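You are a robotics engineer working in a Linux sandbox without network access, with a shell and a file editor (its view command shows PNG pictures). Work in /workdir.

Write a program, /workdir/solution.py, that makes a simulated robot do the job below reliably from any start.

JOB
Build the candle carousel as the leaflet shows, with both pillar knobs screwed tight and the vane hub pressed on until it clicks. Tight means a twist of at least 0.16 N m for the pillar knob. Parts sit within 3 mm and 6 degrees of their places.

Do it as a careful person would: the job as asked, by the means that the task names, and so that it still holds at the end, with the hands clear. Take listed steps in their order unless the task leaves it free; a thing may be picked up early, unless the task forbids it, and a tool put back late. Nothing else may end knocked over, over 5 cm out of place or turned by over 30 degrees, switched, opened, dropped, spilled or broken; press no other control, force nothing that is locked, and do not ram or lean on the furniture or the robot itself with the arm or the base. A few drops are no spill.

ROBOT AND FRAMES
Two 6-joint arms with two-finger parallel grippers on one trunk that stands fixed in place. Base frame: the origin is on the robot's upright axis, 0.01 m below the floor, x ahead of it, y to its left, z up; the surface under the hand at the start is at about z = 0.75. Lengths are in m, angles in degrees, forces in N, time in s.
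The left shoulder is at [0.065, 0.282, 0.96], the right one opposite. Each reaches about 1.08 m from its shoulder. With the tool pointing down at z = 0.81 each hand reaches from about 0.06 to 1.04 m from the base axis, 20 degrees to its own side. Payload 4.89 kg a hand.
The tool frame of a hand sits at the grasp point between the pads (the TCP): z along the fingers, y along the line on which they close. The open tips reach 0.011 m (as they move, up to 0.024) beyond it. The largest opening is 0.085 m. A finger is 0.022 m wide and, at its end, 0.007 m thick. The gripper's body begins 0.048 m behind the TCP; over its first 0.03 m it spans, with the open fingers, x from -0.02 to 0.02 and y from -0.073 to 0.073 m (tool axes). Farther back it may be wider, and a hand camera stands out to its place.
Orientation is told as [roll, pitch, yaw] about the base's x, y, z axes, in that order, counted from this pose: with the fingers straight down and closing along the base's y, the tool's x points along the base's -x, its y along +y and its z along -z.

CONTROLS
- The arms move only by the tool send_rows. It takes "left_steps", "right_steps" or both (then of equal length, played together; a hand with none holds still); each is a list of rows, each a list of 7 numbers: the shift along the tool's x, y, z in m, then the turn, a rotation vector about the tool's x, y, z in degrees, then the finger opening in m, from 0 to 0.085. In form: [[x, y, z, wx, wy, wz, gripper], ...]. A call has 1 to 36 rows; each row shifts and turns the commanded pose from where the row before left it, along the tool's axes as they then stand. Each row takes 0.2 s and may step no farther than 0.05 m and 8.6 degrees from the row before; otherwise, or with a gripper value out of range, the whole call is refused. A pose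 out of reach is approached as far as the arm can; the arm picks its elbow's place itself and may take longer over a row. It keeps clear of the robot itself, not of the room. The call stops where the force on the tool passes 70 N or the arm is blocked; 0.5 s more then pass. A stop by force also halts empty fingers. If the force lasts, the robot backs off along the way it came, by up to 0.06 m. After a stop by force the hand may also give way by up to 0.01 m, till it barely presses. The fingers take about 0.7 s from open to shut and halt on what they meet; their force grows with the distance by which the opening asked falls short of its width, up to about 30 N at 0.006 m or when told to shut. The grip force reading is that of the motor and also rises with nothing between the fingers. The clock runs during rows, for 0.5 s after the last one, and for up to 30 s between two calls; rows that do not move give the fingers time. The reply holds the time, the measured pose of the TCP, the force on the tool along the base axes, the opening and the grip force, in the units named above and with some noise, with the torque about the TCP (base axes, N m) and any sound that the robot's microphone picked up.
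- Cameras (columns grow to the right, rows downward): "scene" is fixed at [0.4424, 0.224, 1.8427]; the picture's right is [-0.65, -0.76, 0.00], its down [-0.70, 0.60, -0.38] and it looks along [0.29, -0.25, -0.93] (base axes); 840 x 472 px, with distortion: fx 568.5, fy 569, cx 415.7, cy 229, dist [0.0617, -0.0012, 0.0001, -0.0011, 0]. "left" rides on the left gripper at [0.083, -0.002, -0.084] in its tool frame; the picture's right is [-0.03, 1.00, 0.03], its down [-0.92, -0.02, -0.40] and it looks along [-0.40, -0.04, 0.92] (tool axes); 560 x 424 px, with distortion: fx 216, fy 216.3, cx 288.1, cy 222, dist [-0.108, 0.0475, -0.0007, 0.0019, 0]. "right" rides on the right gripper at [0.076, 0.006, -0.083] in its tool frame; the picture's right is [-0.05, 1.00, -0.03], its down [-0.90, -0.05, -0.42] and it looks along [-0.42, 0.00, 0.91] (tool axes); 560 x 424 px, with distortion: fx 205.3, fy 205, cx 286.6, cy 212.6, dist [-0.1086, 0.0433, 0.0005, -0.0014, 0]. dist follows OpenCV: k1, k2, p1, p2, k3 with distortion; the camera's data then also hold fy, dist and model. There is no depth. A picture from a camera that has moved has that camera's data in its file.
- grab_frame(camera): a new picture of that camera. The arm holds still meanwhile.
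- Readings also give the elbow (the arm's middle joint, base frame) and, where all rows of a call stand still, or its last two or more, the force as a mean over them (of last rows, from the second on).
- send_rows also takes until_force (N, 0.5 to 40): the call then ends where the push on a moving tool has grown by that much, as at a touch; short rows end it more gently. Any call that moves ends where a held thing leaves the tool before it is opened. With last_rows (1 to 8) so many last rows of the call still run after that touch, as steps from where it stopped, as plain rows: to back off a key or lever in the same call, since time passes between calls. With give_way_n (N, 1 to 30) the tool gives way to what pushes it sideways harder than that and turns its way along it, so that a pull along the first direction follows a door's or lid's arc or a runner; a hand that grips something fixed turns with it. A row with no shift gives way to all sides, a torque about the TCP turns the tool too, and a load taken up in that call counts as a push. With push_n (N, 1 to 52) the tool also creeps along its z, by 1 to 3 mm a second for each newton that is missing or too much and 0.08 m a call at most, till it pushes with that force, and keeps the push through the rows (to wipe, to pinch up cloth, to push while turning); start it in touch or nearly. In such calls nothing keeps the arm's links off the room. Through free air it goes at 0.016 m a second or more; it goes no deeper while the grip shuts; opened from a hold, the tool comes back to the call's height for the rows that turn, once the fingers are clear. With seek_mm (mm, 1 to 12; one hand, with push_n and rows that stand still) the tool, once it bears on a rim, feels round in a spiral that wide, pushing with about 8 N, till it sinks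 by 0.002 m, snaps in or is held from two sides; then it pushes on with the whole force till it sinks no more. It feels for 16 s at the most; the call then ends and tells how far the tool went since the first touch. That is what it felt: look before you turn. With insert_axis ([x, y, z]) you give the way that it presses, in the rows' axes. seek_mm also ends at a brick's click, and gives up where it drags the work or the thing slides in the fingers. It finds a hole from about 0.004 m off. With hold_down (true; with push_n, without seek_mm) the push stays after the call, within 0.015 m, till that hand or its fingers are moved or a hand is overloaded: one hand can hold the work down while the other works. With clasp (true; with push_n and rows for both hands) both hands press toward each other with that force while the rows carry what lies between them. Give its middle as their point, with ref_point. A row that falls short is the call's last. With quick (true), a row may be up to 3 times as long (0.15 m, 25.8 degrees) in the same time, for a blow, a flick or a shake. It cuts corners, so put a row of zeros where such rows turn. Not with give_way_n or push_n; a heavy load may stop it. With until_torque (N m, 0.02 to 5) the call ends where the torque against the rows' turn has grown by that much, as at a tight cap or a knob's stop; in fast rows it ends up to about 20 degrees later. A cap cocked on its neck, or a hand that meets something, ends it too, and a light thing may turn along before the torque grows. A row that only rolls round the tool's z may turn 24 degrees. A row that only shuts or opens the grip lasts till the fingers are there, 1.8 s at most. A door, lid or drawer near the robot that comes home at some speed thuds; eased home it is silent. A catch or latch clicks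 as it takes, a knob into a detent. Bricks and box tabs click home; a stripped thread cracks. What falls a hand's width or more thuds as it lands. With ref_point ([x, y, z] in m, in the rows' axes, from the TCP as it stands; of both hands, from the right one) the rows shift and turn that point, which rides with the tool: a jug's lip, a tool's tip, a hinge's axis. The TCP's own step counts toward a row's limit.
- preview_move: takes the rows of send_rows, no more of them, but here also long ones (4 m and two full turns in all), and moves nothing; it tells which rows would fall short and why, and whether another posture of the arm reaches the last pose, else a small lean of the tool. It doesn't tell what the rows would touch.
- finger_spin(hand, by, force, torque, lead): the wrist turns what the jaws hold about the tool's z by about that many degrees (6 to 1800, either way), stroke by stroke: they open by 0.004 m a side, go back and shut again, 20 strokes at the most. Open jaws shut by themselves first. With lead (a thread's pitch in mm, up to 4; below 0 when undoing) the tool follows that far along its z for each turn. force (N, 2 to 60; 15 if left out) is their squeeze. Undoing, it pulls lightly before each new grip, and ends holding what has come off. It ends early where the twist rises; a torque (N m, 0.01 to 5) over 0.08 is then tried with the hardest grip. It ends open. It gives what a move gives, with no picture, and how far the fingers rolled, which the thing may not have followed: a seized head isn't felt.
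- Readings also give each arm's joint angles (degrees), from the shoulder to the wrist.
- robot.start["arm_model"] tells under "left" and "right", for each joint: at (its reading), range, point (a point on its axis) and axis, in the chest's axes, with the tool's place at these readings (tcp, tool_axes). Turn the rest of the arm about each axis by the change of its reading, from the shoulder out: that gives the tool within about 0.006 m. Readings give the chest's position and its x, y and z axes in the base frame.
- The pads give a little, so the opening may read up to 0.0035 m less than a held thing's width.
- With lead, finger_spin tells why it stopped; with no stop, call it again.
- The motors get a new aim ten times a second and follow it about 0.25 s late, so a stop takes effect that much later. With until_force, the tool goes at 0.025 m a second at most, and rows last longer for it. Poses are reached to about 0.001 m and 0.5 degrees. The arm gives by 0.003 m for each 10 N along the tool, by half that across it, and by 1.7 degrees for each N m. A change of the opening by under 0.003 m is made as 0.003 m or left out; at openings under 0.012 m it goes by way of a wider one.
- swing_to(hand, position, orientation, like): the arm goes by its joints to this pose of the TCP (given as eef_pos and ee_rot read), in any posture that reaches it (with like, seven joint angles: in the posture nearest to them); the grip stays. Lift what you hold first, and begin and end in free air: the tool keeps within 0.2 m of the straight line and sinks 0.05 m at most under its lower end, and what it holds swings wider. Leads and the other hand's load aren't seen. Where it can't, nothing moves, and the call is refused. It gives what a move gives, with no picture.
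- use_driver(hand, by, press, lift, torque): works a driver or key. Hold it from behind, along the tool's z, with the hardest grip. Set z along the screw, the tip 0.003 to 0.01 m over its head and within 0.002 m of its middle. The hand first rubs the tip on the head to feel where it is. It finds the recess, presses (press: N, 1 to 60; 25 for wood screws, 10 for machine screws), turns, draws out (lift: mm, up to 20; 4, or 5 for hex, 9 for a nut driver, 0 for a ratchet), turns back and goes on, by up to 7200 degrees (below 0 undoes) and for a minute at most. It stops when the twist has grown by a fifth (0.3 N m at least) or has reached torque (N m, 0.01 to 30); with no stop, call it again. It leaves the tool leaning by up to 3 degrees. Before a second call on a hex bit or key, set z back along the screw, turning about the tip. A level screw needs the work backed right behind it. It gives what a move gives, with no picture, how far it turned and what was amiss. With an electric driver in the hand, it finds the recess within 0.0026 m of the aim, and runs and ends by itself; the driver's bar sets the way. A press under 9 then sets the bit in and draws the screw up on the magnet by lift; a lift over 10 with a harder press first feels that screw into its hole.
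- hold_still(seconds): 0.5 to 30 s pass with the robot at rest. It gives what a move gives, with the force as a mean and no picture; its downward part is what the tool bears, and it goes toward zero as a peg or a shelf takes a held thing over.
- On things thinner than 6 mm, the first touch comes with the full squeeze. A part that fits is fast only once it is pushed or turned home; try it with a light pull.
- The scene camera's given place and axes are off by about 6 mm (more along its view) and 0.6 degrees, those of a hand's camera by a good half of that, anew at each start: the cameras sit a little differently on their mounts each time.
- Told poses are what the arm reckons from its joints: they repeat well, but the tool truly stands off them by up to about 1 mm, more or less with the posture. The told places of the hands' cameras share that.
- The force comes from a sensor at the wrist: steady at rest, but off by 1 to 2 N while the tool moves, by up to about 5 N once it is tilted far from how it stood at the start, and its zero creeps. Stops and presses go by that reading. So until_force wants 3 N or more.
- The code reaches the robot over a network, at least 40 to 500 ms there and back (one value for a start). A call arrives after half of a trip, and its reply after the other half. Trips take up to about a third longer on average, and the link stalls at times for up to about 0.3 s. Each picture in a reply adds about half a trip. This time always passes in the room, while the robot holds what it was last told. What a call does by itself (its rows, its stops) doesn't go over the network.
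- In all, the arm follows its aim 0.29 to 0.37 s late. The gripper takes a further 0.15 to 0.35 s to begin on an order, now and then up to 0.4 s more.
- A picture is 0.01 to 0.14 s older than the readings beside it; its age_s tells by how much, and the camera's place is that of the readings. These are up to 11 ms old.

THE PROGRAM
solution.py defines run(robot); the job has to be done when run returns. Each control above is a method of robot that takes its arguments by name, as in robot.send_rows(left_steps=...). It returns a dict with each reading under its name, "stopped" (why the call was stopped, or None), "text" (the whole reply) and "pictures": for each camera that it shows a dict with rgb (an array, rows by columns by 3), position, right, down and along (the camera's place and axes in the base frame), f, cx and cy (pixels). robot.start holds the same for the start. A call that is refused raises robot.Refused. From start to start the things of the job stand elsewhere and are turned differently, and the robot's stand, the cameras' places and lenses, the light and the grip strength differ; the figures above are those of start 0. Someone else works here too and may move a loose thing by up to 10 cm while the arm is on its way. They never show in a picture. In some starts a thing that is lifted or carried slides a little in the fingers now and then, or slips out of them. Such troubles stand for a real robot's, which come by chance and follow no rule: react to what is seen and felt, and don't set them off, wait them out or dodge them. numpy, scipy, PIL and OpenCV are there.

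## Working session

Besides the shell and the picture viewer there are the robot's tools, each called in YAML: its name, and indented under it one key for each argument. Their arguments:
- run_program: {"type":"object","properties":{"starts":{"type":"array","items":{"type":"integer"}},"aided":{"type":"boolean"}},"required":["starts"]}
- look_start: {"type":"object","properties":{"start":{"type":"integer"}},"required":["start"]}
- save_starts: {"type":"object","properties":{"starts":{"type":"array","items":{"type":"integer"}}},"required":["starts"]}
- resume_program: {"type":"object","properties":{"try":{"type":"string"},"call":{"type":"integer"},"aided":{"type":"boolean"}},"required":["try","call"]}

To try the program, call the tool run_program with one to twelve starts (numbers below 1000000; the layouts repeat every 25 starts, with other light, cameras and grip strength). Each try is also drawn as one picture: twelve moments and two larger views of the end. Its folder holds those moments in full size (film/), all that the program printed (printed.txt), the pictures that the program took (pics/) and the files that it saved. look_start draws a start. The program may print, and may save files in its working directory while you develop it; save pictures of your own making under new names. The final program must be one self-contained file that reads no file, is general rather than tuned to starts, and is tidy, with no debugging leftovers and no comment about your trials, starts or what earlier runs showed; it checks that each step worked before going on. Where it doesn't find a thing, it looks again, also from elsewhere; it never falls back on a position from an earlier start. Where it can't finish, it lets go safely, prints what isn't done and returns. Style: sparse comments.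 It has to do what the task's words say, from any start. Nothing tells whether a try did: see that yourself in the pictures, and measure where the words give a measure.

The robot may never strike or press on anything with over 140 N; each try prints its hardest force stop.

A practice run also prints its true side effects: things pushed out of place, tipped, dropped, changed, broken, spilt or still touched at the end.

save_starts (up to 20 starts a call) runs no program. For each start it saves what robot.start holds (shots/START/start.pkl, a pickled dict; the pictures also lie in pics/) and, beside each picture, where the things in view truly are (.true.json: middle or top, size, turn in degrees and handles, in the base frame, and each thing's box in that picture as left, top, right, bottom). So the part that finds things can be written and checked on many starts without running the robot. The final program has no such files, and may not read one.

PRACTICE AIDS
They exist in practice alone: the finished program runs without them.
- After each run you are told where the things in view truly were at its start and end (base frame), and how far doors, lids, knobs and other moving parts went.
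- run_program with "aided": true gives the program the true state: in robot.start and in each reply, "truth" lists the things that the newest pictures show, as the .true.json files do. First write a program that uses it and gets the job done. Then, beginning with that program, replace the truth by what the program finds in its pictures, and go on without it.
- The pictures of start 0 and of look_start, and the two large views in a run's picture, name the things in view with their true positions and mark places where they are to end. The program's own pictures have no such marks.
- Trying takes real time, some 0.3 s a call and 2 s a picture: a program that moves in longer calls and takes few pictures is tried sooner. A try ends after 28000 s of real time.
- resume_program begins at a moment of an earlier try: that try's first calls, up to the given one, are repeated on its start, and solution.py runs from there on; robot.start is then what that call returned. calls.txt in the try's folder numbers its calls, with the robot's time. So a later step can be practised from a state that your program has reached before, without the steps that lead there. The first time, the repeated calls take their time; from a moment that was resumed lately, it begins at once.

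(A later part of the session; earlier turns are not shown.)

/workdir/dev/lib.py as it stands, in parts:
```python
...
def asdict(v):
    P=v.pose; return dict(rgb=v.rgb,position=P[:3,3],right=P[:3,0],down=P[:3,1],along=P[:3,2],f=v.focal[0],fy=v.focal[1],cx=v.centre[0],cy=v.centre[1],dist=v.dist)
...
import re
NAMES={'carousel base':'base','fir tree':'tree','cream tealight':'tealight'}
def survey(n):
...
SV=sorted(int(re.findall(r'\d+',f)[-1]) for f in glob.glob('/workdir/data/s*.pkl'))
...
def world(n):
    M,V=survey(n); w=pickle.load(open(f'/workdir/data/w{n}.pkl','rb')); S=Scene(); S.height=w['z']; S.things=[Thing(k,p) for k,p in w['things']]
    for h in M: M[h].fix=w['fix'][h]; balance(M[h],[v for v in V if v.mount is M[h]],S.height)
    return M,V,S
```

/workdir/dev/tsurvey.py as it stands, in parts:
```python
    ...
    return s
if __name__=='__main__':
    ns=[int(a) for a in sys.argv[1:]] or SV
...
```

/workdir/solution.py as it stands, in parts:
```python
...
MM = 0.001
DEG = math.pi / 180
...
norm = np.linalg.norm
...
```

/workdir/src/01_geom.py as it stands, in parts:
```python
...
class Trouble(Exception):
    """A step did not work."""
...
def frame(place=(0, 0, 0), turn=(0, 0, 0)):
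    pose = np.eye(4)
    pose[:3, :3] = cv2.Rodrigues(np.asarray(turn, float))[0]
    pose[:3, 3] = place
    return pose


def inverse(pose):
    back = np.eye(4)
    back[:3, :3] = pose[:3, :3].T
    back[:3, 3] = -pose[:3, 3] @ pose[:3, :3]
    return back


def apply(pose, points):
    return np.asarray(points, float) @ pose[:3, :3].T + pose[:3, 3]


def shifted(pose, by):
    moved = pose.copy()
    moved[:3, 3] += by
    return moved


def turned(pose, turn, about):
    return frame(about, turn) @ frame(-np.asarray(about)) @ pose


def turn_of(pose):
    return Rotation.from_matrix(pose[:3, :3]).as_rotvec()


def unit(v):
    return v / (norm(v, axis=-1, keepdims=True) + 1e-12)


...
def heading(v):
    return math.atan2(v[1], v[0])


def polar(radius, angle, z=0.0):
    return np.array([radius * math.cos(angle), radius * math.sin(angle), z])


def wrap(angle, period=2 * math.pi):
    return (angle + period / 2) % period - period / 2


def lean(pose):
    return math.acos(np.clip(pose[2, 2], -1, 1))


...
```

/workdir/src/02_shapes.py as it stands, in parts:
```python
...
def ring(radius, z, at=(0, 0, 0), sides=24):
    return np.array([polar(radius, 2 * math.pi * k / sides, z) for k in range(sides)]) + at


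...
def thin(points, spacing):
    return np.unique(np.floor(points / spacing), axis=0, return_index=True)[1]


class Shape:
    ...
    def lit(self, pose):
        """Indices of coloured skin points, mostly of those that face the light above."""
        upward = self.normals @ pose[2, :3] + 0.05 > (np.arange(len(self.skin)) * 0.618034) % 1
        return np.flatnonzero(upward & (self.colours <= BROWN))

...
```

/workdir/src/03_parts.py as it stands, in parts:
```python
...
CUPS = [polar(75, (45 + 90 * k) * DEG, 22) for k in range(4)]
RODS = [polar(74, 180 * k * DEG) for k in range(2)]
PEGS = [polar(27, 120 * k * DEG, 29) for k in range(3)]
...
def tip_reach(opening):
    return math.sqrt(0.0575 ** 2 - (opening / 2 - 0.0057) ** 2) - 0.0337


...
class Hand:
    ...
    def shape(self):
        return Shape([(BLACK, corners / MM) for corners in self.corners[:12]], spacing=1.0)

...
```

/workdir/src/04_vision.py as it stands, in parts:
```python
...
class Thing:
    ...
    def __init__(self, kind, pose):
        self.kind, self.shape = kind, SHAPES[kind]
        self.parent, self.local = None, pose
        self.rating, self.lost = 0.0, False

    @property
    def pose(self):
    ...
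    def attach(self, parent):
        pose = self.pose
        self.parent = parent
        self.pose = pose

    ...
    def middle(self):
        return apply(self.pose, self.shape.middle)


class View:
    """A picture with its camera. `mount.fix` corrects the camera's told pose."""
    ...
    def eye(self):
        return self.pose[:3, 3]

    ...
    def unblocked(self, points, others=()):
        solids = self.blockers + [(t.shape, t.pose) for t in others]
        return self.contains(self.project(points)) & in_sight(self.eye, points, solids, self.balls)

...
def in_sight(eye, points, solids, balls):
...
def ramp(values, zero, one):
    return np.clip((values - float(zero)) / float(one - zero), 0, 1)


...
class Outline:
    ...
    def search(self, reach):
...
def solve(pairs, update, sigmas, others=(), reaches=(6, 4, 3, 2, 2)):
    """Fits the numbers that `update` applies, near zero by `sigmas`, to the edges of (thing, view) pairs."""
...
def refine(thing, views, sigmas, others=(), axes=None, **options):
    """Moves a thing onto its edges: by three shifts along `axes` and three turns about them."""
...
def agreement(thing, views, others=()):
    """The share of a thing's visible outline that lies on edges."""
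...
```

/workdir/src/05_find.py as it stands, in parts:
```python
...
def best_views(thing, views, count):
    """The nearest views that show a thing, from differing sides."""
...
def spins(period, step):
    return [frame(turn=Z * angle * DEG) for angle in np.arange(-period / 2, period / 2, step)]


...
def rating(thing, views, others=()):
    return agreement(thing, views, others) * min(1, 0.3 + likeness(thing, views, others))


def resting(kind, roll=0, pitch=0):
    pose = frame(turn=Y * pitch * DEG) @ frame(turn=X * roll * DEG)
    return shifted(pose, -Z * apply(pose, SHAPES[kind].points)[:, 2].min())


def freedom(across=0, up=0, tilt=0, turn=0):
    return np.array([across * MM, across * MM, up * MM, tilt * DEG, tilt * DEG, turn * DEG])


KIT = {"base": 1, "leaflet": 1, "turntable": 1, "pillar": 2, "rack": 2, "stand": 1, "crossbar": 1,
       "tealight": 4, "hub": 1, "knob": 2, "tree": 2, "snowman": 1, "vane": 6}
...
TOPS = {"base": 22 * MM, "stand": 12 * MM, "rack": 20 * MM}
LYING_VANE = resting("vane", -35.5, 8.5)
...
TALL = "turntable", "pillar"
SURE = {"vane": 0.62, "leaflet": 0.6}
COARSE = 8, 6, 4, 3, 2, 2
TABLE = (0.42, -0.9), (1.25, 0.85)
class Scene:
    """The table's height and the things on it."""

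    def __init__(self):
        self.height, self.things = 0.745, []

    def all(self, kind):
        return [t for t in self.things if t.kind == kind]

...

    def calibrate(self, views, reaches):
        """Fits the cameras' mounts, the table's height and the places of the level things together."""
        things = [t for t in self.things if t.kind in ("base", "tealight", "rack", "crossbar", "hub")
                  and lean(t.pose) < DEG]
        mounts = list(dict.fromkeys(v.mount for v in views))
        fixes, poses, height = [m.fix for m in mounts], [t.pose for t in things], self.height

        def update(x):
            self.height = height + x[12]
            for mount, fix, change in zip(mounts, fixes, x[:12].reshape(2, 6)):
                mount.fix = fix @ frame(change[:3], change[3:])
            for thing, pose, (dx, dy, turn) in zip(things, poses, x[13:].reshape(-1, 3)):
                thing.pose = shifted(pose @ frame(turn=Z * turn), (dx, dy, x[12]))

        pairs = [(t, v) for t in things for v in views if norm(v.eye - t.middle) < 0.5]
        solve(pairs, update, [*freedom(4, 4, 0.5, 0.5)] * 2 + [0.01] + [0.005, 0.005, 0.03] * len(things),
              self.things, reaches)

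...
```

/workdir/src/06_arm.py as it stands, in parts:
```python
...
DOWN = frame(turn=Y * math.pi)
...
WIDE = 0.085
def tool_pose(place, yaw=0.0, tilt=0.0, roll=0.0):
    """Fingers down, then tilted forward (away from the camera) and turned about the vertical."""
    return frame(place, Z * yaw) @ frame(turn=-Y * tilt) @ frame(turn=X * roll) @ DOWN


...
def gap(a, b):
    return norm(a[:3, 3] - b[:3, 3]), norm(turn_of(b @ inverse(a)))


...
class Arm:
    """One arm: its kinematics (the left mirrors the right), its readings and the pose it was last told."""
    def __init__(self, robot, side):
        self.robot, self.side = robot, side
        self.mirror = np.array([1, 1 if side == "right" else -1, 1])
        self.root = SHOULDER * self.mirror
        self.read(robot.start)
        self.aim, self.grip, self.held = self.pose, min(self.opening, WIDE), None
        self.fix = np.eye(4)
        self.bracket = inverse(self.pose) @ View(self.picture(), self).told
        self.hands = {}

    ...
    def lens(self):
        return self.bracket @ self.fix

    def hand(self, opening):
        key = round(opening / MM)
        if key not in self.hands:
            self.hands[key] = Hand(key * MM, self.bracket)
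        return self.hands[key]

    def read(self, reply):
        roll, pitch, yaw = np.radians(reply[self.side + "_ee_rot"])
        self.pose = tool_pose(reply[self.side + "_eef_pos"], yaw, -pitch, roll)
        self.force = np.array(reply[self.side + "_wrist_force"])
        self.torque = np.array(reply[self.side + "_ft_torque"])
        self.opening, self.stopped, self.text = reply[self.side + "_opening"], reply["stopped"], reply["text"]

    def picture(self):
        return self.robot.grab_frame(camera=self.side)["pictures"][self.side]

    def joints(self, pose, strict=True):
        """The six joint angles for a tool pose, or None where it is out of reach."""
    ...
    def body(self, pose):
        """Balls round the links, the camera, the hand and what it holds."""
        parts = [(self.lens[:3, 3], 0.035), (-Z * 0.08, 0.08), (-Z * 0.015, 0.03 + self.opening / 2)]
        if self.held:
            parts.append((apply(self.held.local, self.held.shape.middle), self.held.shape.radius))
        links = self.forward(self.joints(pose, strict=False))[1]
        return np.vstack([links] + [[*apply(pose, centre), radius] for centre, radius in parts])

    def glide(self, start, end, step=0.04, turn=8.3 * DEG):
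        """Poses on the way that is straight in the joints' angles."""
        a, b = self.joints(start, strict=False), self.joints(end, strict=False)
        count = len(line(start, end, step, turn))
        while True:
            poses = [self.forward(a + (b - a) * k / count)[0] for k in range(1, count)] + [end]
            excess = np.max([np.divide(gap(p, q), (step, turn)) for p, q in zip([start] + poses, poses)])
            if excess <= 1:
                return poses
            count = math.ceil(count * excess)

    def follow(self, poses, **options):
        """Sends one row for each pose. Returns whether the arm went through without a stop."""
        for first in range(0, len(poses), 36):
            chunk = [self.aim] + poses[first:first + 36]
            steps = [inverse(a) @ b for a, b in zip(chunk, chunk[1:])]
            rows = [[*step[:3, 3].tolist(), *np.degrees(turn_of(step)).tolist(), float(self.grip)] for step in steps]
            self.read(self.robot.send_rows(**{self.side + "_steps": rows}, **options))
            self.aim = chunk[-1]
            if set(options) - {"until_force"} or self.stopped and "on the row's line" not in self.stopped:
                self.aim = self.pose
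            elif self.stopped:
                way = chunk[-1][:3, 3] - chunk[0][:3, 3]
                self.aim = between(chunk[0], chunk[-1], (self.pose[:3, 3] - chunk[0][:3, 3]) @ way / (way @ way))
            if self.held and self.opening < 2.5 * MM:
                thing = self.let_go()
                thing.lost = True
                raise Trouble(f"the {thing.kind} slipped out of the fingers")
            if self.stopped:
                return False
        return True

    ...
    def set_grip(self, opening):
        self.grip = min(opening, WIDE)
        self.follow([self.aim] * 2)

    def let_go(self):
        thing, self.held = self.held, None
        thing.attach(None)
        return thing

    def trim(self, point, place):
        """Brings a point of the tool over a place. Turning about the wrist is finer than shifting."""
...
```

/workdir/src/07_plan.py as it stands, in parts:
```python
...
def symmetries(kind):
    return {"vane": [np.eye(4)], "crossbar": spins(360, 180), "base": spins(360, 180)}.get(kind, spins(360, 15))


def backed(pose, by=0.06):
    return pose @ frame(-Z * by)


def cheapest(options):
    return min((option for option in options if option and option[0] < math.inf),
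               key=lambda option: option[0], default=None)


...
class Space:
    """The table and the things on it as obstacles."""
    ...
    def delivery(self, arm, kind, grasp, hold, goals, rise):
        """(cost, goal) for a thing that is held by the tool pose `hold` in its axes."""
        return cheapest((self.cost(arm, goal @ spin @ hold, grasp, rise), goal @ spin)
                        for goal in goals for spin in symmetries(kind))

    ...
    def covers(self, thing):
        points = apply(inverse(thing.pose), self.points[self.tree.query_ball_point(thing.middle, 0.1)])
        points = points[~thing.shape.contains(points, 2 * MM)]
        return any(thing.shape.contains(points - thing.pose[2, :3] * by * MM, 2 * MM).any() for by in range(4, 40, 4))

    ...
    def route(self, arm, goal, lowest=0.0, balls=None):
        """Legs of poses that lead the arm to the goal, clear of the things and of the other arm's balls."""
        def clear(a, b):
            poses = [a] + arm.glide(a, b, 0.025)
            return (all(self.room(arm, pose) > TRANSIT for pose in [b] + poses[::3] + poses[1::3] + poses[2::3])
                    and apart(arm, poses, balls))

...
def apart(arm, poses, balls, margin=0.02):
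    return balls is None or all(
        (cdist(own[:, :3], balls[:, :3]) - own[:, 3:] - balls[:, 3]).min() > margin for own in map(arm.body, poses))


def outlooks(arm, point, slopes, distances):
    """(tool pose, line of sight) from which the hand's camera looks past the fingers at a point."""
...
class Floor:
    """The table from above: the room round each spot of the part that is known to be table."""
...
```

```bash
cd /workdir/src; python3 - <<'E'
p='/workdir/src/05_find.py'; s=open(p).read()
s=s.replace("def calibrate(self, views, reaches):","def calibrate(self, views, reaches, doubt=0.01):").replace("[*freedom(4, 4, 0.5, 0.5)] * 2 + [0.01]","[*freedom(4, 6, 0.5, 0.5)] * 2 + [doubt]")
open(p,'w').write(s)
E
cat > 08_build.py <<'E'


# ---------------------------------------------------------------- building

Seats = collections.namedtuple("Seats", "bearer poses entry")
SEATS = {
    "tealight": Seats("base", [frame(cup * MM) for cup in CUPS], 6.5 * MM),
    "turntable": Seats("base", [frame(Z * 22 * MM)], 18 * MM),
    "tree": Seats("turntable", [frame(peg * MM) for peg in PEGS], 10.5 * MM),
    "snowman": Seats("turntable", [frame(peg * MM) for peg in PEGS], 10.5 * MM),
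    "pillar": Seats("base", [frame((rod + Z * 22) * MM) for rod in RODS], 134 * MM),
    "crossbar": Seats("base", [frame(Z * 134 * MM)], 46 * MM),
    "knob": Seats("base", [frame((rod + Z * 151.8) * MM) for rod in RODS], 4.5 * MM),
    "hub": Seats("base", [frame(Z * 166 * MM)], 14 * MM),
    "vane": Seats("hub", [frame(polar(20, a, 14.7) * MM, Z * a) for a in np.arange(6) * 60 * DEG], 11.5 * MM),
}
LEAFLET = ["tealight", "turntable", "tree", "snowman", "pillar", "crossbar", "knob", "hub", "vane"]
SURVEY = [(0.70, -0.50, 0, 0), (0.88, -0.52, 0, 20), (0.84, -0.42, 90, 25), (0.88, -0.25, 10, 20),
          (0.82, -0.28, -90, 10), (0.85, -0.05, 30, 20), (0.70, -0.08, 0, -5), (0.68, -0.25, 165, 0)]
PLAY = {"base": freedom(3, 0, 0, 2), "turntable": freedom(0, 0, 2.5, 8), "crossbar": freedom(0.3, 0, 0, 0.2),
        "hub": freedom(0.7, 0.3, 0.5, 8)}
IN_FINGERS = np.array([3 * MM, 0.4 * MM, 3 * MM, DEG, 6 * DEG, DEG])
SPINDLE_TIP = Z * 158 * MM
HOVER = 18 * MM
KNOB_TORQUE, KNOB_TIGHT = 0.21, 144.3 * MM


class Worker:
    """Moves the arms about the table and keeps track of the things on it."""

    def __init__(self, robot):
        self.robot, self.scene = robot, Scene()
        self.arms = [Arm(robot, side) for side in ("right", "left")]
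        self.shunned, self.reserved = [], np.zeros((0, 3))

    def other(self, arm):
        return self.arms[arm is self.arms[0]]

    def the(self, kind):
        return self.scene.all(kind)[0]

    def space(self, without=None):
        return Space(self.scene, without, self.shunned)

    def holder(self):
        return next((arm for arm in self.arms if arm.held), None)

    def go(self, arm, stops):
        poses = [pose for a, b in zip([arm.aim] + stops, stops) for pose in arm.glide(a, b)]
        if poses and (not arm.follow(poses) or gap(arm.pose, stops[-1])[0] > 8 * MM):
            arm.follow([arm.aim] * 3)
            if gap(arm.pose, stops[-1])[0] > 8 * MM:
                arm.aim = arm.pose
                raise Trouble(f"the {arm.side} arm did not arrive")

    def travel(self, arm, goal, then=()):
        """Brings the tool to the goal. The other arm makes way, also for the poses that will follow."""
        other, space = self.other(arm), self.space(arm.held)
        lowest = 0.21 * any(t.lost for t in self.scene.things)
        balls = other.body(other.aim)
        legs = apart(arm, [goal, *then], balls) and space.route(arm, goal, lowest, balls)
        if not legs and gap(other.aim, other.rest)[0] > 0.01:
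            for leg in self.space(other.held).route(other, other.rest, lowest, arm.body(arm.aim)) or []:
                self.go(other, leg)
            balls = other.body(other.aim)
            legs = apart(arm, [goal, *then], balls) and space.route(arm, goal, lowest, balls)
        if not legs:
            raise Trouble(f"no free way for the {arm.side} arm")
        for leg in legs:
            self.go(arm, leg)

    def look(self, arm):
        other = self.other(arm)
        hands = [(a.hand(a.opening).shape, a.pose) for a in self.arms]
        return View(arm.picture(), arm, hands, other.body(other.pose)[:LINKS + 1])

    def audit(self, view):
        """Marks the loose things that should show in this view and don't."""
        for thing in self.scene.things:
            if not thing.parent and thing.kind not in ("leaflet", "stand") and norm(view.eye - thing.middle) < 0.4:
                others = [t for t in self.scene.things if t is not thing]
                points = apply(thing.pose, thing.shape.skin[thing.shape.lit(thing.pose)[:24]])
                if view.unblocked(points, others).mean() > 0.8 and rating(thing, [view], others) < 0.2:
                    thing.lost |= not self.confirm(thing, [view])

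    def confirm(self, thing, views):
        """Fits a resting thing anew. Returns whether it is there."""
        before, things = thing.pose, self.scene.things
        turn = 5 * (len(symmetries(thing.kind)) < 3 or thing.kind in ("hub", "rack") or lean(before) > 20 * DEG)
        refine(thing, views, freedom(3, 0, 0, turn), things)
        if rating(thing, views, things) > 0.55 * SURE.get(thing.kind, 0.48):
            return True
        thing.pose = before
        return False

    def photograph(self, turn=0.0):
        views = []
        for arm in self.arms:
            goals = [tool_pose(np.array([x, y, 1.0]) * arm.mirror, (yaw - turn) * DEG * arm.mirror[1], tilt * DEG)
                     for x, y, yaw, tilt in SURVEY]
            for goal in goals + [arm.rest]:
                arm.grip = 0 if arm.held else WIDE
                if not self.scene.all("base"):
                    self.go(arm, [goal])
                elif arm.joints(goal) is not None and self.space(arm.held).room(arm, goal) > TRANSIT:
                    self.travel(arm, goal)
                if goal is not arm.rest:
                    views.append(self.look(arm))
        return views

    def survey(self):
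        scene, views = self.scene, []
        for arm in self.arms:
            self.go(arm, [arm.rest])
        for turn in (0, 35, 70):
            views += self.photograph(turn)
            scene.survey(views)
            missing = [kind for kind in ["base", *LEAFLET] if len(scene.all(kind)) < KIT[kind]]
            if not missing:
                break
        else:
            raise Trouble("not found: " + ", ".join(missing))
        self.table = np.vstack([apply(t.pose, t.shape.cloud) if t.kind in TOPS else t.middle
                                for t in scene.things if t.kind != "leaflet"])[:, :2]
        rise = self.feel_table() - scene.height
        if abs(rise) < 6 * MM:
            scene.height += rise
            for thing in scene.things:
                thing.pose = shifted(thing.pose, Z * rise)
        scene.calibrate(views, (3, 2, 2), 1e-6)
        for thing in scene.things:
            tilt = 4 * (lean(thing.pose) > DEG or thing.kind == "vane")
            refine(thing, best_views(thing, views, 5), freedom(2, tilt / 2, tilt, 2), scene.things, reaches=(3, 2, 2))

    def feel_table(self):
        arm, space = self.arms[1], self.space()
        floor = Floor(self.table, space.points)
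        distance = norm(floor.spots - arm.root[:2], axis=1)
        spot = floor.spots[(np.minimum(floor.room(np.zeros((1, 3))), 0.06) - abs(distance - 0.78) / 5).argmax()]
        arm.grip = 0.02
        place = np.array([*spot, self.scene.height + tip_reach(arm.grip) + 0.03])
        self.travel(arm, tool_pose(place, heading(place - arm.root)))
        arm.shift(-Z * 0.02, until_force=5)
        arm.shift(-Z * 0.02, MM, until_force=3)
        height = arm.pose[2, 3] - tip_reach(arm.grip)
        arm.shift(Z * 0.03)
        return height

    def peer(self, thing, views):
        """Looks at where a thing was, from a side that these views don't have."""
        point = np.array([*thing.middle[:2], self.scene.height])
        sights = [unit(point - view.eye) for view in views]
        options = []
        for arm in self.arms:
            for pose, sight in outlooks(arm, point, (45, 60, 75), (0.3, 0.36, 0.42)):
                if not arm.held and pose[2, 3] > self.scene.height + 0.2:
                    novelty = min([0.8] + [norm(unit(sight) - s) for s in sights])
                    options.append((6 * norm(sight) - 3 * novelty + arm.effort(pose), arm, pose))
        for _, arm, pose in sorted(options, key=lambda option: option[0]):
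            arm.grip = WIDE
            if self.space().room(arm, pose) > TRANSIT:
                self.travel(arm, pose)
                return self.look(arm)
        raise Trouble(f"no view of the {thing.kind}")

    def find_lost(self):
        scene = self.scene
        for thing in [t for t in scene.things if t.lost]:
            print(f"Looking for the {thing.kind}.")
            views, region = [], (thing.middle[:2] - 0.22, thing.middle[:2] + 0.22)
            for count in (3, 2, 0):
                for _ in range(count):
                    views.append(self.peer(thing, views))
                if not count:
                    views, region = views + self.photograph(), TABLE
                known = Scene(scene.height, [t for t in scene.things if not t.lost])
                found = known.search(thing.kind, 1, views, region)
                if found and (found[0].rating > SURE.get(thing.kind, 0.48) * (0.7 + count / 10)):
                    thing.pose, thing.lost = found[0].pose, False
                    break
            else:
                raise Unfinished(f"a {thing.kind} is nowhere to be seen")

    def pick(self, move):
        arm, thing, grasp = move.arm, move.thing, move.grasp
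        arm.grip = grasp.wide
        self.shunned.append(thing.pose @ move.hold)
        self.travel(arm, backed(thing.pose @ move.hold), [thing.pose @ move.hold])
        for back in (0.06, 0.02):
            view = self.look(arm)
            thing.lost = not self.confirm(thing, [view])
            self.audit(view)
            if any(t.lost for t in self.scene.things):
                self.shunned.pop()
                raise Trouble("something has been moved")
            goal = thing.pose @ move.hold
            arm.move(backed(goal, back))
            if not arm.move(backed(goal, 0.02 * (back > 0.02)), until_force=6) and gap(arm.pose, goal)[0] > 2.5 * MM:
                arm.move(backed(goal))
                thing.lost = True
                raise Trouble(f"the fingers met something beside the {thing.kind}")
        arm.trim(grasp.pad, apply(goal, grasp.pad))
        arm.set_grip(0)
        if not -6 * MM < arm.opening - grasp.width < (2 if grasp.final else 6) * MM:
            arm.set_grip(grasp.wide)
            arm.move(backed(goal))
            thing.lost = True
            raise Trouble(f"the {thing.kind} was not gripped properly")
        self.shunned.pop()
        thing.attach(arm)
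        thing.local = inverse(move.hold)
        arm.held, arm.grasp, arm.misses = thing, grasp, 0
        arm.shift(Z * thing.sunk, 0.008)

    def release(self, arm):
        thing, grasp = arm.let_go(), arm.grasp
        arm.set_grip(arm.opening + min(8 * MM, grasp.wide - grasp.width))
        for back in (0.06, 0.04, 0.02):
            if arm.joints(backed(arm.aim, back)) is not None:
                arm.move(backed(arm.aim, back), 0.012)
                break
        return thing

    def set_down(self, arm, goal):
        thing = arm.held
        pose = goal @ inverse(thing.local)
        if thing.kind != "base":
            self.travel(arm, shifted(pose, Z * HOVER), [pose])
        arm.move(shifted(pose, -Z * 1.5 * MM), 2 * MM, until_force=3.5 + 3 * (thing.kind == "base"))
        self.release(arm)
        thing.pose, thing.sunk = goal, 15 * MM
        thing.lost = not self.confirm(thing, [self.look(arm)])

    def spots(self, thing, space):
        """Poses in which the thing could wait on the table, in easy reach of both arms."""
        floor = Floor(self.table, np.vstack([space.points, self.reserved]))
        rest = {"vane": LYING_VANE, "turntable": resting("turntable", 0, 30)}.get(thing.kind, np.eye(4))
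        rest = shifted(rest, apply(rest, thing.shape.middle) * (-1, -1, 0))
        reach = np.array([norm(floor.spots - arm.root[:2], axis=1) for arm in self.arms])
        wanted = [self.main, min(self.arms, key=lambda arm: norm(thing.place - arm.root))]
        costs = sum(ramp(reach[self.arms.index(arm)], 0.74, 1.14) * 8 for arm in wanted)
        costs += norm(floor.spots - thing.place[:2], axis=1)
        long = thing.kind in ("vane", "crossbar", "turntable")
        for spin in spins(360, 30) if long else [np.eye(4)] * 4:
            room = floor.room(apply(spin @ rest, thing.shape.cloud))
            best = (costs + 2 * ramp(room, 0.06, 0.01) + 9 * (room < 0.012)).argmin()
            if room[best] >= 0.012:
                yield shifted(spin @ rest, (*floor.spots[best], self.scene.height))
            costs += (0.15 if long else 2) * (norm(floor.spots - floor.spots[best], axis=1) < 0.05)


class Builder(Worker):
    """Follows the leaflet."""

    def mounted(self, kind):
        return [t for t in self.scene.all(kind) if isinstance(t.parent, Thing)]

    def build(self):
        self.survey()
        self.main = min(self.arms, key=lambda arm: norm(self.the("turntable").place - arm.root))
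        self.persist(self.base_is_handy, self.shift_base, 16)
        for kind in LEAFLET:
            self.persist(lambda: len(self.mounted(kind)) == KIT[kind], lambda: self.advance(kind), 14 + 6 * KIT[kind])
            print(f"Done: {kind}.")
        for arm in self.arms:
            self.travel(arm, arm.rest)

    def persist(self, done, step, tries):
        for _ in range(tries):
            try:
                self.find_lost()
                if done() and not self.holder():
                    return
                step()
            except Trouble as trouble:
                print(f"Trying again: {trouble}.")
        raise Unfinished("too many tries")

    def base_is_handy(self, pose=None, spare=0.0):
        """Whether the main arm reaches the knobs and the hub with its fingers straight down."""
        pose = self.the("base").pose if pose is None else pose
        places = apply(pose, np.array([RODS[0] + Z * 205, RODS[1] + Z * 205, Z * 250]) * MM)
        outward = unit((pose[:3, 3] - self.main.root) * (1, 1, 0))
        return all(self.main.joints(tool_pose(place + outward * (spare + 0.008), heading(outward))) is not None
                   for place in places)

    def shift_base(self):
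        """One step toward a base within reach: clears a part out of its way, or else carries it."""
        base, arm = self.the("base"), self.holder()
        if arm and arm.held is not base:
            return self.stage(arm.held)
        if arm:
            return self.set_down(arm, frame((*base.place[:2], self.scene.height), Z * heading(base.pose[:3, 0])))
        space = self.space(base)
        base.sunk = 5 * MM
        for place, blockers in self.sites(base):
            goals = [pose for spin in sorted(spins(180, 15), key=lambda spin: -spin[0, 0])
                     if self.base_is_handy(pose := shifted(base.pose @ spin, place - base.place), 0.012)]
            move = goals and space.move(self.arms, base, base.pose, base.sunk, goals[:1], base.sunk, True)
            if not move:
                continue
            if blockers:
                self.reserved = np.vstack([apply(frame(p), base.shape.cloud) for p in np.linspace(base.place, place, 4)])
                return self.stage(blockers[0])
            self.pick(move)
            self.travel(self.other(move.arm), self.other(move.arm).rest)
            goal = shifted(move.goal @ move.hold, Z * base.sunk)
            turns = move.arm.glide(move.arm.aim, goal, 0.008, 3 * DEG)
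            places = np.linspace(move.arm.aim[:3, 3], goal[:3, 3], len(turns) + 1)[1:]
            if not move.arm.follow([shifted(pose, p - pose[:3, 3]) for pose, p in zip(turns, places)]):
                raise Trouble("the base met something")
            self.reserved = self.reserved[:0]
            return self.set_down(move.arm, move.goal)
        raise Unfinished("the base can't be brought within reach")

    def sites(self, base):
        """Places for the base, the best first, each with the parts that lie in the way to it."""
        floor = Floor(self.table, np.zeros((0, 3)))
        spots = floor.spots[floor.room(ring(0.085, 0)) > 0]
        reach = {arm: norm(spots - arm.root[:2], axis=1) for arm in self.arms}
        ways = spots - base.place[:2]
        costs = 10 * norm(ways, axis=1) + 99 * (reach[self.main] > 0.86) + (reach[self.other(self.main)] > 0.86)
        blocked = {}
        for thing in self.scene.things:
            if thing is not base:
                points = apply(thing.pose, thing.shape.cloud)[:, :2] - base.place[:2]
                points = points[thin(points, 8 * MM)]
                shares = np.clip(ways @ points.T / ((ways * ways).sum(1)[:, None] + 1e-9), 0, 1)
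                distance = norm(points - shares[..., None] * ways[:, None], axis=2).min(1)
                blocked[thing] = distance < min(0.115, norm(points, axis=1).min() - MM)
                small = thing.kind in SEATS and thing.kind not in TALL
                costs += blocked[thing] * (0.7 if small else 99)
                costs += 0.4 * (thing.kind in SEATS) * ramp(cdist(ways, points).min(1), 0.15, 0.115)
        for k in np.argsort(costs)[:(costs < 99).sum()]:
            yield np.array([*spots[k], self.scene.height]), [t for t in blocked if blocked[t][k]]

    def free_seats(self, kind):
        bearer = self.the(SEATS[kind].bearer)
        taken = [t.local[:3, 3] for t in self.scene.things if t.parent is bearer]
        return [bearer.pose @ seat for seat in SEATS[kind].poses
                if all(norm(seat[:3, 3] - place) > 10 * MM for place in taken)]

    def mounting(self, thing, start, space):
        rise = SEATS[thing.kind].entry + HOVER
        return space.move(self.arms, thing, start, thing.sunk, self.free_seats(thing.kind), rise, True)

    def advance(self, kind):
        """One step toward the next part of this kind: picks one up, or sets the one in hand in place."""
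        arm = self.holder()
        if arm:
            thing, entry = arm.held, SEATS[kind].entry
            put = self.space(thing).delivery(arm, kind, arm.grasp, inverse(thing.local), self.free_seats(kind), entry + HOVER)
            if put and arm.grasp.final and arm.misses < 2:
                return self.mount(arm, put[1])
            return self.stage(thing, onward=True)
        loose = [t for t in self.scene.all(kind) if not t.parent]
        loose.sort(key=lambda t: self.space(t).covers(t) + norm(t.middle - (0.6, 0, self.scene.height)))
        best = None
        for thing in loose:
            best = cheapest([best, self.mounting(thing, thing.pose, self.space(thing))])
            if best and best.cost < 3:
                break
        if SEATS[kind].bearer == "turntable" and self.present_peg(loose[0], best):
            return
        if best:
            return self.pick(best)
        for thing in loose[:-1]:
            if self.staging(thing, True):
                return self.stage(thing, True)
        self.stage(loose[-1], True)

    def staging(self, thing, onward):
        arm, space, options = self.holder(), self.space(thing), []
        for spot in self.spots(thing, space):
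            if arm:
                move = space.delivery(arm, thing.kind, arm.grasp, inverse(thing.local), [spot], HOVER)
            else:
                move = space.move(self.arms, thing, thing.pose, thing.sunk, [spot], HOVER, False)
            if move:
                then = onward and self.mounting(thing, spot, space)
                options.append((move[0] + (then.cost if then else 20), move))
        return options and cheapest(options)[1]

    def stage(self, thing, onward=False):
        """Picks a thing up, or lays it down, on its way to a better spot on the table."""
        move = self.staging(thing, onward)
        if not move:
            raise Unfinished(f"there is no way to handle the {thing.kind}")
        if self.holder():
            self.set_down(self.holder(), move[1])
        else:
            self.pick(move)

    def present_peg(self, figure, move):
        """Turns the turntable by its spindle where that makes a free peg much easier to reach."""
        table, base = self.the("turntable"), self.the("base")
        before, options = table.pose, []
        for seat, side in itertools.product(self.free_seats(figure.kind)[:1], range(0, 360, 45)):
            angle = wrap(heading(base.pose[:3, 1]) + side * DEG - heading(seat[:3, 3] - base.place))
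            if side % 180 != 90:
                table.pose = before @ frame(turn=Z * angle)
                then = self.mounting(figure, figure.pose, self.space(figure))
                options.append(then and (then.cost + abs(angle) / 20, angle))
        table.pose = before
        best = cheapest(options)
        if not best or move and move.cost < best[0] + 1.5:
            return False
        arm, angle = self.main, best[1]
        if len(self.free_seats(figure.kind)) == 3:
            angle = wrap(angle, 120 * DEG)
        place = apply(table.pose, SPINDLE_TIP)
        pose = tool_pose(place, heading(place - arm.root) - angle / 2)
        arm.grip = 0.03
        self.travel(arm, shifted(pose, Z * 0.04), [pose])
        arm.move(pose, until_force=6)
        arm.set_grip(0)
        arm.move(turned(arm.aim, Z * angle, place))
        table.pose = turned(before, before[:3, 2] * angle, table.place)
        arm.set_grip(0.03)
        arm.shift(Z * 0.04)
        self.measure([self.look(arm)], [base, table])
        return True

    def watch(self, arm, point, then):
        """Sets the other hand's camera where it sees the held thing meet its seat from another side."""
        watcher, thing, space = self.other(arm), arm.held, self.space()
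        balls = np.vstack([arm.body(pose) for pose in [arm.aim, *then]])
        solids = [(t.shape, t.pose) for t in self.scene.things if t is not thing]
        solids.append((arm.hand(arm.opening).shape, arm.pose))
        skin = thing.shape.skin[np.argsort(norm(thing.shape.skin[:200], axis=1))[:40]]
        points = np.vstack([apply(thing.pose, skin), ring(6 * MM, 2 * MM, point)])
        own = unit(point - apply(arm.pose, arm.lens[:3, 3]))
        candidates = [(watcher.aim, point - apply(watcher.aim, watcher.lens[:3, 3]))]
        ahead = unit(candidates[0][1]) @ (watcher.aim @ watcher.lens)[:3, :3]
        candidates = candidates * int(ahead[2] > 0.75 and -0.6 < ahead[1] < -0.05)
        candidates += outlooks(watcher, point, (15, 28, 40, 55), (0.17, 0.21, 0.26, 0.33))
        options = sorted(((6 * norm(sight) - 1.5 * norm(np.cross(unit(sight), own)) + watcher.effort(pose), k)
                          for k, (pose, sight) in enumerate(candidates)))
        watcher.grip, rated = WIDE, []
        for cost, k in options:
            pose, sight = candidates[k]
            if len(rated) > 2 and cost > min(rated)[0] - 0.6:
                break
            if apart(watcher, [pose], balls, 0.03) and space.room(watcher, pose) > TRANSIT + 4 * MM:
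                seen = in_sight(point - sight, points, solids, balls[:LINKS + 1]).mean()
                rated.append((cost + 3 * (1 - seen), k))
        for _, k in sorted(rated)[:6]:
            pose = candidates[k][0]
            legs = [[]] if pose is watcher.aim else space.route(watcher, pose, 0, arm.body(arm.aim))
            if legs:
                for leg in legs:
                    self.go(watcher, leg)
                return [arm, watcher]
        return [arm]

    def measure(self, views, bearers, thing=None):
        """Fits the bearing parts and the thing over them together, so that the cameras' errors cancel."""
        parts = [(t, t.local, np.eye(4), PLAY[t.kind]) for t in bearers]
        if thing and thing.parent in self.arms:
            pad = frame(thing.parent.grasp.pad)
            parts.append((thing, pad, inverse(pad) @ thing.local, IN_FINGERS))
        elif thing:
            parts.append((thing, thing.local, np.eye(4), freedom(1, 1, 3, 3)))
        tolds, sigmas = [view.told for view in views], np.array([part[3] for part in parts])

        def update(x):
            changes = np.zeros(sigmas.shape)
            changes[sigmas > 0] = x[3 * len(views):]
            for view, told, shift in zip(views, tolds, x[:3 * len(views)].reshape(-1, 3)):
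                view.told = shifted(told, shift)
            for (part, before, after, _), change in zip(parts, changes):
                part.local = before @ frame(change[:3], change[3:]) @ after

        pairs = [(part[0], view) for part in parts for view in views]
        solve(pairs, update, [0.7 * MM] * 3 * len(views) + [*sigmas[sigmas > 0]], self.scene.things, COARSE)
        return [agreement(part[0], views, self.scene.things) for part in parts]

    def sight(self, cameras, bearers, thing):
        """Measures a held thing and its seat, searching farther for whichever doesn't fit."""
        views, things = [self.look(arm) for arm in cameras], self.scene.things
        parts = [*bearers, thing]
        before = [part.local for part in parts]
        scores = self.measure(views, bearers, thing)
        doubtful = [part for part, score in zip(parts, scores) if score < FITS.get(part.kind, 0.42)]
        for part in doubtful:
            fitted = part.local
            if part is thing:
                pad = frame(thing.parent.grasp.pad)
                starts = [pad @ frame((x * MM, 0, z * MM), Y * turn * DEG) @ inverse(pad) @ before[-1]
                          for x, z, turn in itertools.product((-6, 0, 6), (0, 8), (-24, -10, 0, 10, 24))]
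                axes, play = thing.parent.pose @ pad, IN_FINGERS
            else:
                period = {"turntable": 120, "hub": 60}.get(part.kind, 20)
                starts = [before[parts.index(part)] @ spin for spin in spins(period, period / 8)]
                axes, play = part.pose, PLAY[part.kind]
            trials = []
            for part.local in [fitted] + starts:
                trials.append((-refine(part, views, play, things, axes, reaches=(8, 6, 4, 2)), part.local))
            part.local = cheapest(trials)[1]
        return self.measure(views, bearers, thing) if doubtful else scores

    def mount(self, arm, goal):
        thing, base = arm.held, self.the("base")
        kind, entry = thing.kind, SEATS[thing.kind].entry
        bearer = self.the(SEATS[kind].bearer)
        bearers = [self.the(name) for name in BEARERS.get(kind, ["base"])]
        seat = inverse(bearer.pose) @ goal

        def target():
            pose = bearer.pose @ seat
            if kind in ("crossbar", "hub") and entry == SEATS[kind].entry:
                tip = apply(self.the("turntable").pose, SPINDLE_TIP)
                pose[:2, 3] = tip[:2]
            return pose

        pose = target() @ inverse(thing.local)
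        self.shunned.append(pose)
        self.travel(arm, shifted(pose, Z * (entry + HOVER)), [pose, backed(pose)])
        cameras = self.watch(arm, goal[:3, 3] + Z * entry, [pose, backed(pose)])
        arm.misses += 1
        if kind == "crossbar":
            self.engage(cameras, bearers, target, entry, 30 * MM)
            entry = 22.5 * MM
        try:
            self.engage(cameras, bearers, target, entry, 0)
        except Trouble:
            if arm.held:
                arm.shift(Z * (goal[2, 3] + SEATS[kind].entry + HOVER - thing.place[2]), 0.006)
            raise
        if kind == "hub":
            self.press_home(arm)
        if kind == "knob":
            self.tighten(arm, seat)
            seat[2, 3] = KNOB_TIGHT
        self.release(arm)
        thing.attach(bearer)
        thing.local = seat
        views = [self.look(camera) for camera in cameras]
        score = self.measure(views, bearers, thing)[-1]
        off = inverse(seat) @ thing.local
        if score < 0.25 or norm(off[:3, 3]) > 3 * MM or lean(off) > 7 * DEG:
            thing.attach(None)
            thing.sunk, thing.lost = SEATS[kind].entry + 12 * MM, score < 0.4
            raise Trouble(f"the {kind} does not sit right")
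        self.shunned.clear()
        if kind != "vane":
            thing.local = seat @ frame(turn=turn_of(off) * (kind in PLAY))
        for view in views:
            self.audit(view)

    def engage(self, cameras, bearers, target, entry, end):
        """Lines the held thing up over its seat and lowers it by touch until it is `end` above it."""
        arm = cameras[0]
        thing = arm.held

        def over(height, aside=0):
            pose = shifted(target(), Z * height + aside) @ inverse(thing.local)
            if arm.joints(pose) is None or gap(pose, arm.aim)[1] > 10 * DEG:
                arm.misses -= 0.6
                raise Trouble(f"the {thing.kind} has turned in the fingers")
            arm.move(pose, 4 * MM, until_force=6)
            arm.trim(thing.local[:3, 3], target()[:3, 3] + aside)

        def left():
            return thing.place[2] - target()[2, 3] - end

        for attempt in range(4):
            if attempt == 0:
                self.sight(cameras, bearers, thing)
                over(entry + 5 * MM)
            self.sight(cameras, bearers, thing)
            over(entry + 3 * MM, polar(1.2 * MM * (attempt > 1), attempt * math.pi + arm.misses * 1.6))
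            arm.shift(-Z * min(left() + 2.5 * MM * (not end), 0.024), 1.5 * MM, until_force=4)
            for _ in range(4):
                if 1.5 * MM < left() < entry - end - 1.5 * MM:
                    step = 4 * MM if left() > 0.02 else 1.5 * MM
                    arm.shift(-Z * (left() + 2.5 * MM - 0.012 * (left() > 0.02)), step, until_force=7, give_way_n=2)
            if left() < 2.3 * MM + 2 * MM * (thing.kind == "hub"):
                return
            arm.shift(Z * (entry - end + 5 * MM - left()), 0.006)
        raise Trouble(f"the {thing.kind} does not go in")

    def press_home(self, arm):
        light = arm.force[2]
        for _ in range(16):
            arm.shift(-Z * 2 * MM)
            if "snap" in arm.text or "click" in arm.text:
                arm.move(arm.pose)
                return
            if arm.force[2] - light > 52:
                break
        arm.move(shifted(arm.pose, Z * 0.03), 0.004)
        raise Trouble("the hub did not click")

    def tighten(self, arm, seat):
        base, knob = self.the("base"), arm.let_go()
        for _ in range(6):
            arm.read(self.robot.finger_spin(hand=arm.side, by=1800, force=15, torque=KNOB_TORQUE, lead=1.25))
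            arm.aim, arm.grip = arm.pose, arm.opening
            if arm.stopped:
                break
        arm.held = knob
        if "torque asked" not in (arm.stopped or ""):
            raise Unfinished("a knob does not come tight")


class Unfinished(Exception):
    """The job can't be finished."""


LINKS = 31
FITS = {}
BEARERS = {"tree": ["base", "turntable"], "snowman": ["base", "turntable"], "crossbar": ["base", "turntable"],
           "knob": ["base", "crossbar"], "hub": ["base", "crossbar", "turntable"], "vane": ["base", "hub"]}


def run(robot):
    Builder(robot).build()
E
python3 - <<'E'
p='/workdir/src/06_arm.py'; s=open(p).read()
s=s.replace('''        self.read(robot.start)
''','''        self.rest = tool_pose(np.array([0.55, -0.45, 1.05]) * self.mirror)
        self.read(robot.start)
''')
s=s.replace('''    def glide(''','''    def effort(self, pose):
        turns = self.joints(pose, strict=False) - self.joints(self.aim, strict=False)
        return 0.2 * math.sqrt(abs(turns) @ (3, 2, 1, 1, 1, 1))

    def glide(''')
open(p,'w').write(s)
p='/workdir/src/04_vision.py'; s=open(p).read()
s=s.replace('''        self.rating, self.lost = 0.0, False
''','''        self.rating, self.lost = 0.0, False
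        self.sunk = {"turntable": 30, "pillar": 32}.get(kind, 18) * MM
''')
open(p,'w').write(s)
E
cat > /workdir/dev/tplan.py <<'E'
exec(open('lib.py').read())
import io,contextlib,traceback
class Fake:
    class Refused(Exception): pass
    def __init__(s,V):
        s.P={h:tool_pose((.55,y,1.05)) for h,y in(('right',-.45),('left',.45))}; s.g={h:.085 for h in s.P}; s.t=0; s.B=None
        s.br={'right':inverse(V[0].tool)@V[0].told,'left':inverse(V[8].tool)@V[8].told}; s.V=V; s.start=s.reply(); s.pics=0
    def reply(s,stop=None):
        r=dict(stopped=stop,text='heard: snap',t=s.t)
        for h,P in s.P.items():
            r.update({h+'_eef_pos':P[:3,3],h+'_ee_rot':Rotation.from_matrix((P@inverse(DOWN))[:3,:3]).as_euler('xyz',degrees=True),h+'_wrist_force':[0,0,0],h+'_ft_torque':[0,0,0],h+'_opening':s.g[h]})
        return r
    def send_rows(s,**k):
        for h in s.P:
            for r in k.get(h+'_steps',[]):
                assert norm(r[:3])<=.05 and norm(r[3:6])<=8.6,r
                s.P[h]=s.P[h]@frame(r[:3],np.radians(r[3:6])); s.g[h]=r[6] or s.width; s.t+=max(.2,norm(r[:3])/.025*('until_force' in k))
        s.t+=.9; return s.reply()
    def finger_spin(s,**k): s.t+=140; return s.reply('torque asked')
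    def grab_frame(s,camera):
        s.pics+=1; d=asdict(s.V[0]); P=s.P[camera]@s.br[camera]; d.update(position=P[:3,3],right=P[:3,0],down=P[:3,1],along=P[:3,2]); return dict(pictures={camera:d})
class Dry(Builder):
    def survey(s):
        s.scene=s.S; s.table=np.vstack([apply(t.pose,t.shape.cloud) if t.kind in TOPS else t.middle for t in s.S.things if t.kind!='leaflet'])[:,:2]
    def audit(s,v): pass
    def confirm(s,*a): return True
    def measure(s,v,b,t=None): return [1]*5
    def pick(s,m):
        s.robot.width=m.grasp.width; s.log+=f' {m.thing.kind[:3]}{m.arm.side[0].upper()}{lean(m.thing.pose@m.hold@DOWN)/DEG:.0f}/{m.cost:.1f}'; Builder.pick(s,m)
    def set_down(s,a,g): s.log+='v'+(f'({norm(g[:3,3]-s.b0)*100:.0f}cm)' if a.held.kind=='base' else ''); Builder.set_down(s,a,g)
    def present_peg(s,*a):
        r=Builder.present_peg(s,*a); s.log+=' TW'*r; return r
    def watch(s,*a):
        r=Builder.watch(s,*a); s.log+='!nowatch'*(len(r)==1); return r
def one(n):
    M,V,S=world(n); R=Fake(V); B=Dry(R); B.S=S; B.log=''; B.b0=S.all('base')[0].place.copy(); t0=time.process_time(); o=io.StringIO()
    try:
        with contextlib.redirect_stdout(o): B.build()
        e='OK'
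    except Unfinished as x: e='FAIL '+str(x)
    except Exception: e=traceback.format_exc()[-900:]
    tr=collections.Counter(l for l in o.getvalue().split('\n') if l.startswith('Try'))
    return f'{n} {e} cpu{time.process_time()-t0:.0f} t{R.t:.0f} p{R.pics}{B.log} {dict(tr) or ""}'
if __name__=='__main__':
    ns=[int(a) for a in sys.argv[1:]] or SV
    if len(ns)==1:
        import cProfile,pstats
        p=cProfile.Profile(); print(p.runcall(one,ns[0])); pstats.Stats(p).strip_dirs().sort_stats('cumtime').print_stats(r'0\d_',22)
    else:
        import multiprocessing as mp
        for s in mp.get_context('fork').Pool(2).imap(one,ns): print(s,flush=True)
E
python3 - <<'E'
p='/workdir/src/05_find.py'; s=open(p).read()
s=s.replace('''    def __init__(self):
        self.height, self.things = 0.745, []''','''    def __init__(self, height=0.745, things=()):
        self.height, self.things = height, list(things)''')
open(p,'w').write(s)
E
cd ../dev; python3 tplan.py 100
```

```text
100 FAIL there is no way to handle the vane cpu35 t1062 p161 basR0/0.1v(1cm) teaR0/1.0 teaL0/1.0 teaR0/1.5 teaR25/2.1 turR0/0.0 treR0/2.0 treR0/2.2 snoR12/1.6 pilR35/1.6 pilR35/1.5 croR0/3.7 knoR0/0.8 knoR0/1.2 hubR0/0.5 vanL36/2.8 vanL35/2.8 vanL3/2.0 vanL41/3.9!nowatch vanL9/2.5v vanR41/3.0 
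         27616880 function calls (27444093 primitive calls) in 35.228 seconds

   Ordered by: cumulative time
   List reduced from 460 to 149 due to restriction <'0\\d_'>
   List reduced from 149 to 22 due to restriction <22>

   ncalls  tottime  percall  cumtime  percall filename:lineno(function)
        1    0.000    0.000   34.983   34.983 08_build.py:258(build)
       10    0.000    0.000   34.982    3.498 08_build.py:268(persist)
       41    0.000    0.000   34.475    0.841 08_build.py:263(<lambda>)
       41    0.002    0.000   34.475    0.841 08_build.py:347(advance)
      122    0.225    0.002   23.872    0.196 07_plan.py:143(move)
    50134    0.021    0.000   23.166    0.000 07_plan.py:77(cheapest)
    62322    0.038    0.000   23.116    0.000 07_plan.py:78(<genexpr>)
    80518    0.123    0.000   22.906    0.000 07_plan.py:113(cost)
    42712    0.540    0.000   22.606    0.001 07_plan.py:120(awkwardness)
       85    0.001    0.000   21.781    0.256 08_build.py:343(mounting)
    75481    6.242    0.000   20.034    0.000 07_plan.py:96(gaps)
   104942    0.083    0.000   12.536    0.000 07_plan.py:155(<genexpr>)
        3    0.002    0.001   12.013    4.004 08_build.py:394(present_peg)
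     2283    0.003    0.000   10.562    0.005 07_plan.py:138(delivery)
    24429    0.089    0.000   10.542    0.000 07_plan.py:140(<genexpr>)
       19    0.001    0.000    7.890    0.415 08_build.py:502(mount)
   105592    4.592    0.000    7.752    0.000 06_arm.py:85(forward)
       78    0.007    0.000    7.034    0.090 07_plan.py:181(route)
     1233    0.002    0.000    6.412    0.005 07_plan.py:201(<genexpr>)
      665    0.005    0.000    6.410    0.010 07_plan.py:183(clear)
       19    0.005    0.000    5.715    0.301 08_build.py:424(watch)
        4    0.004    0.001    5.343    1.336 08_build.py:372(staging)
```

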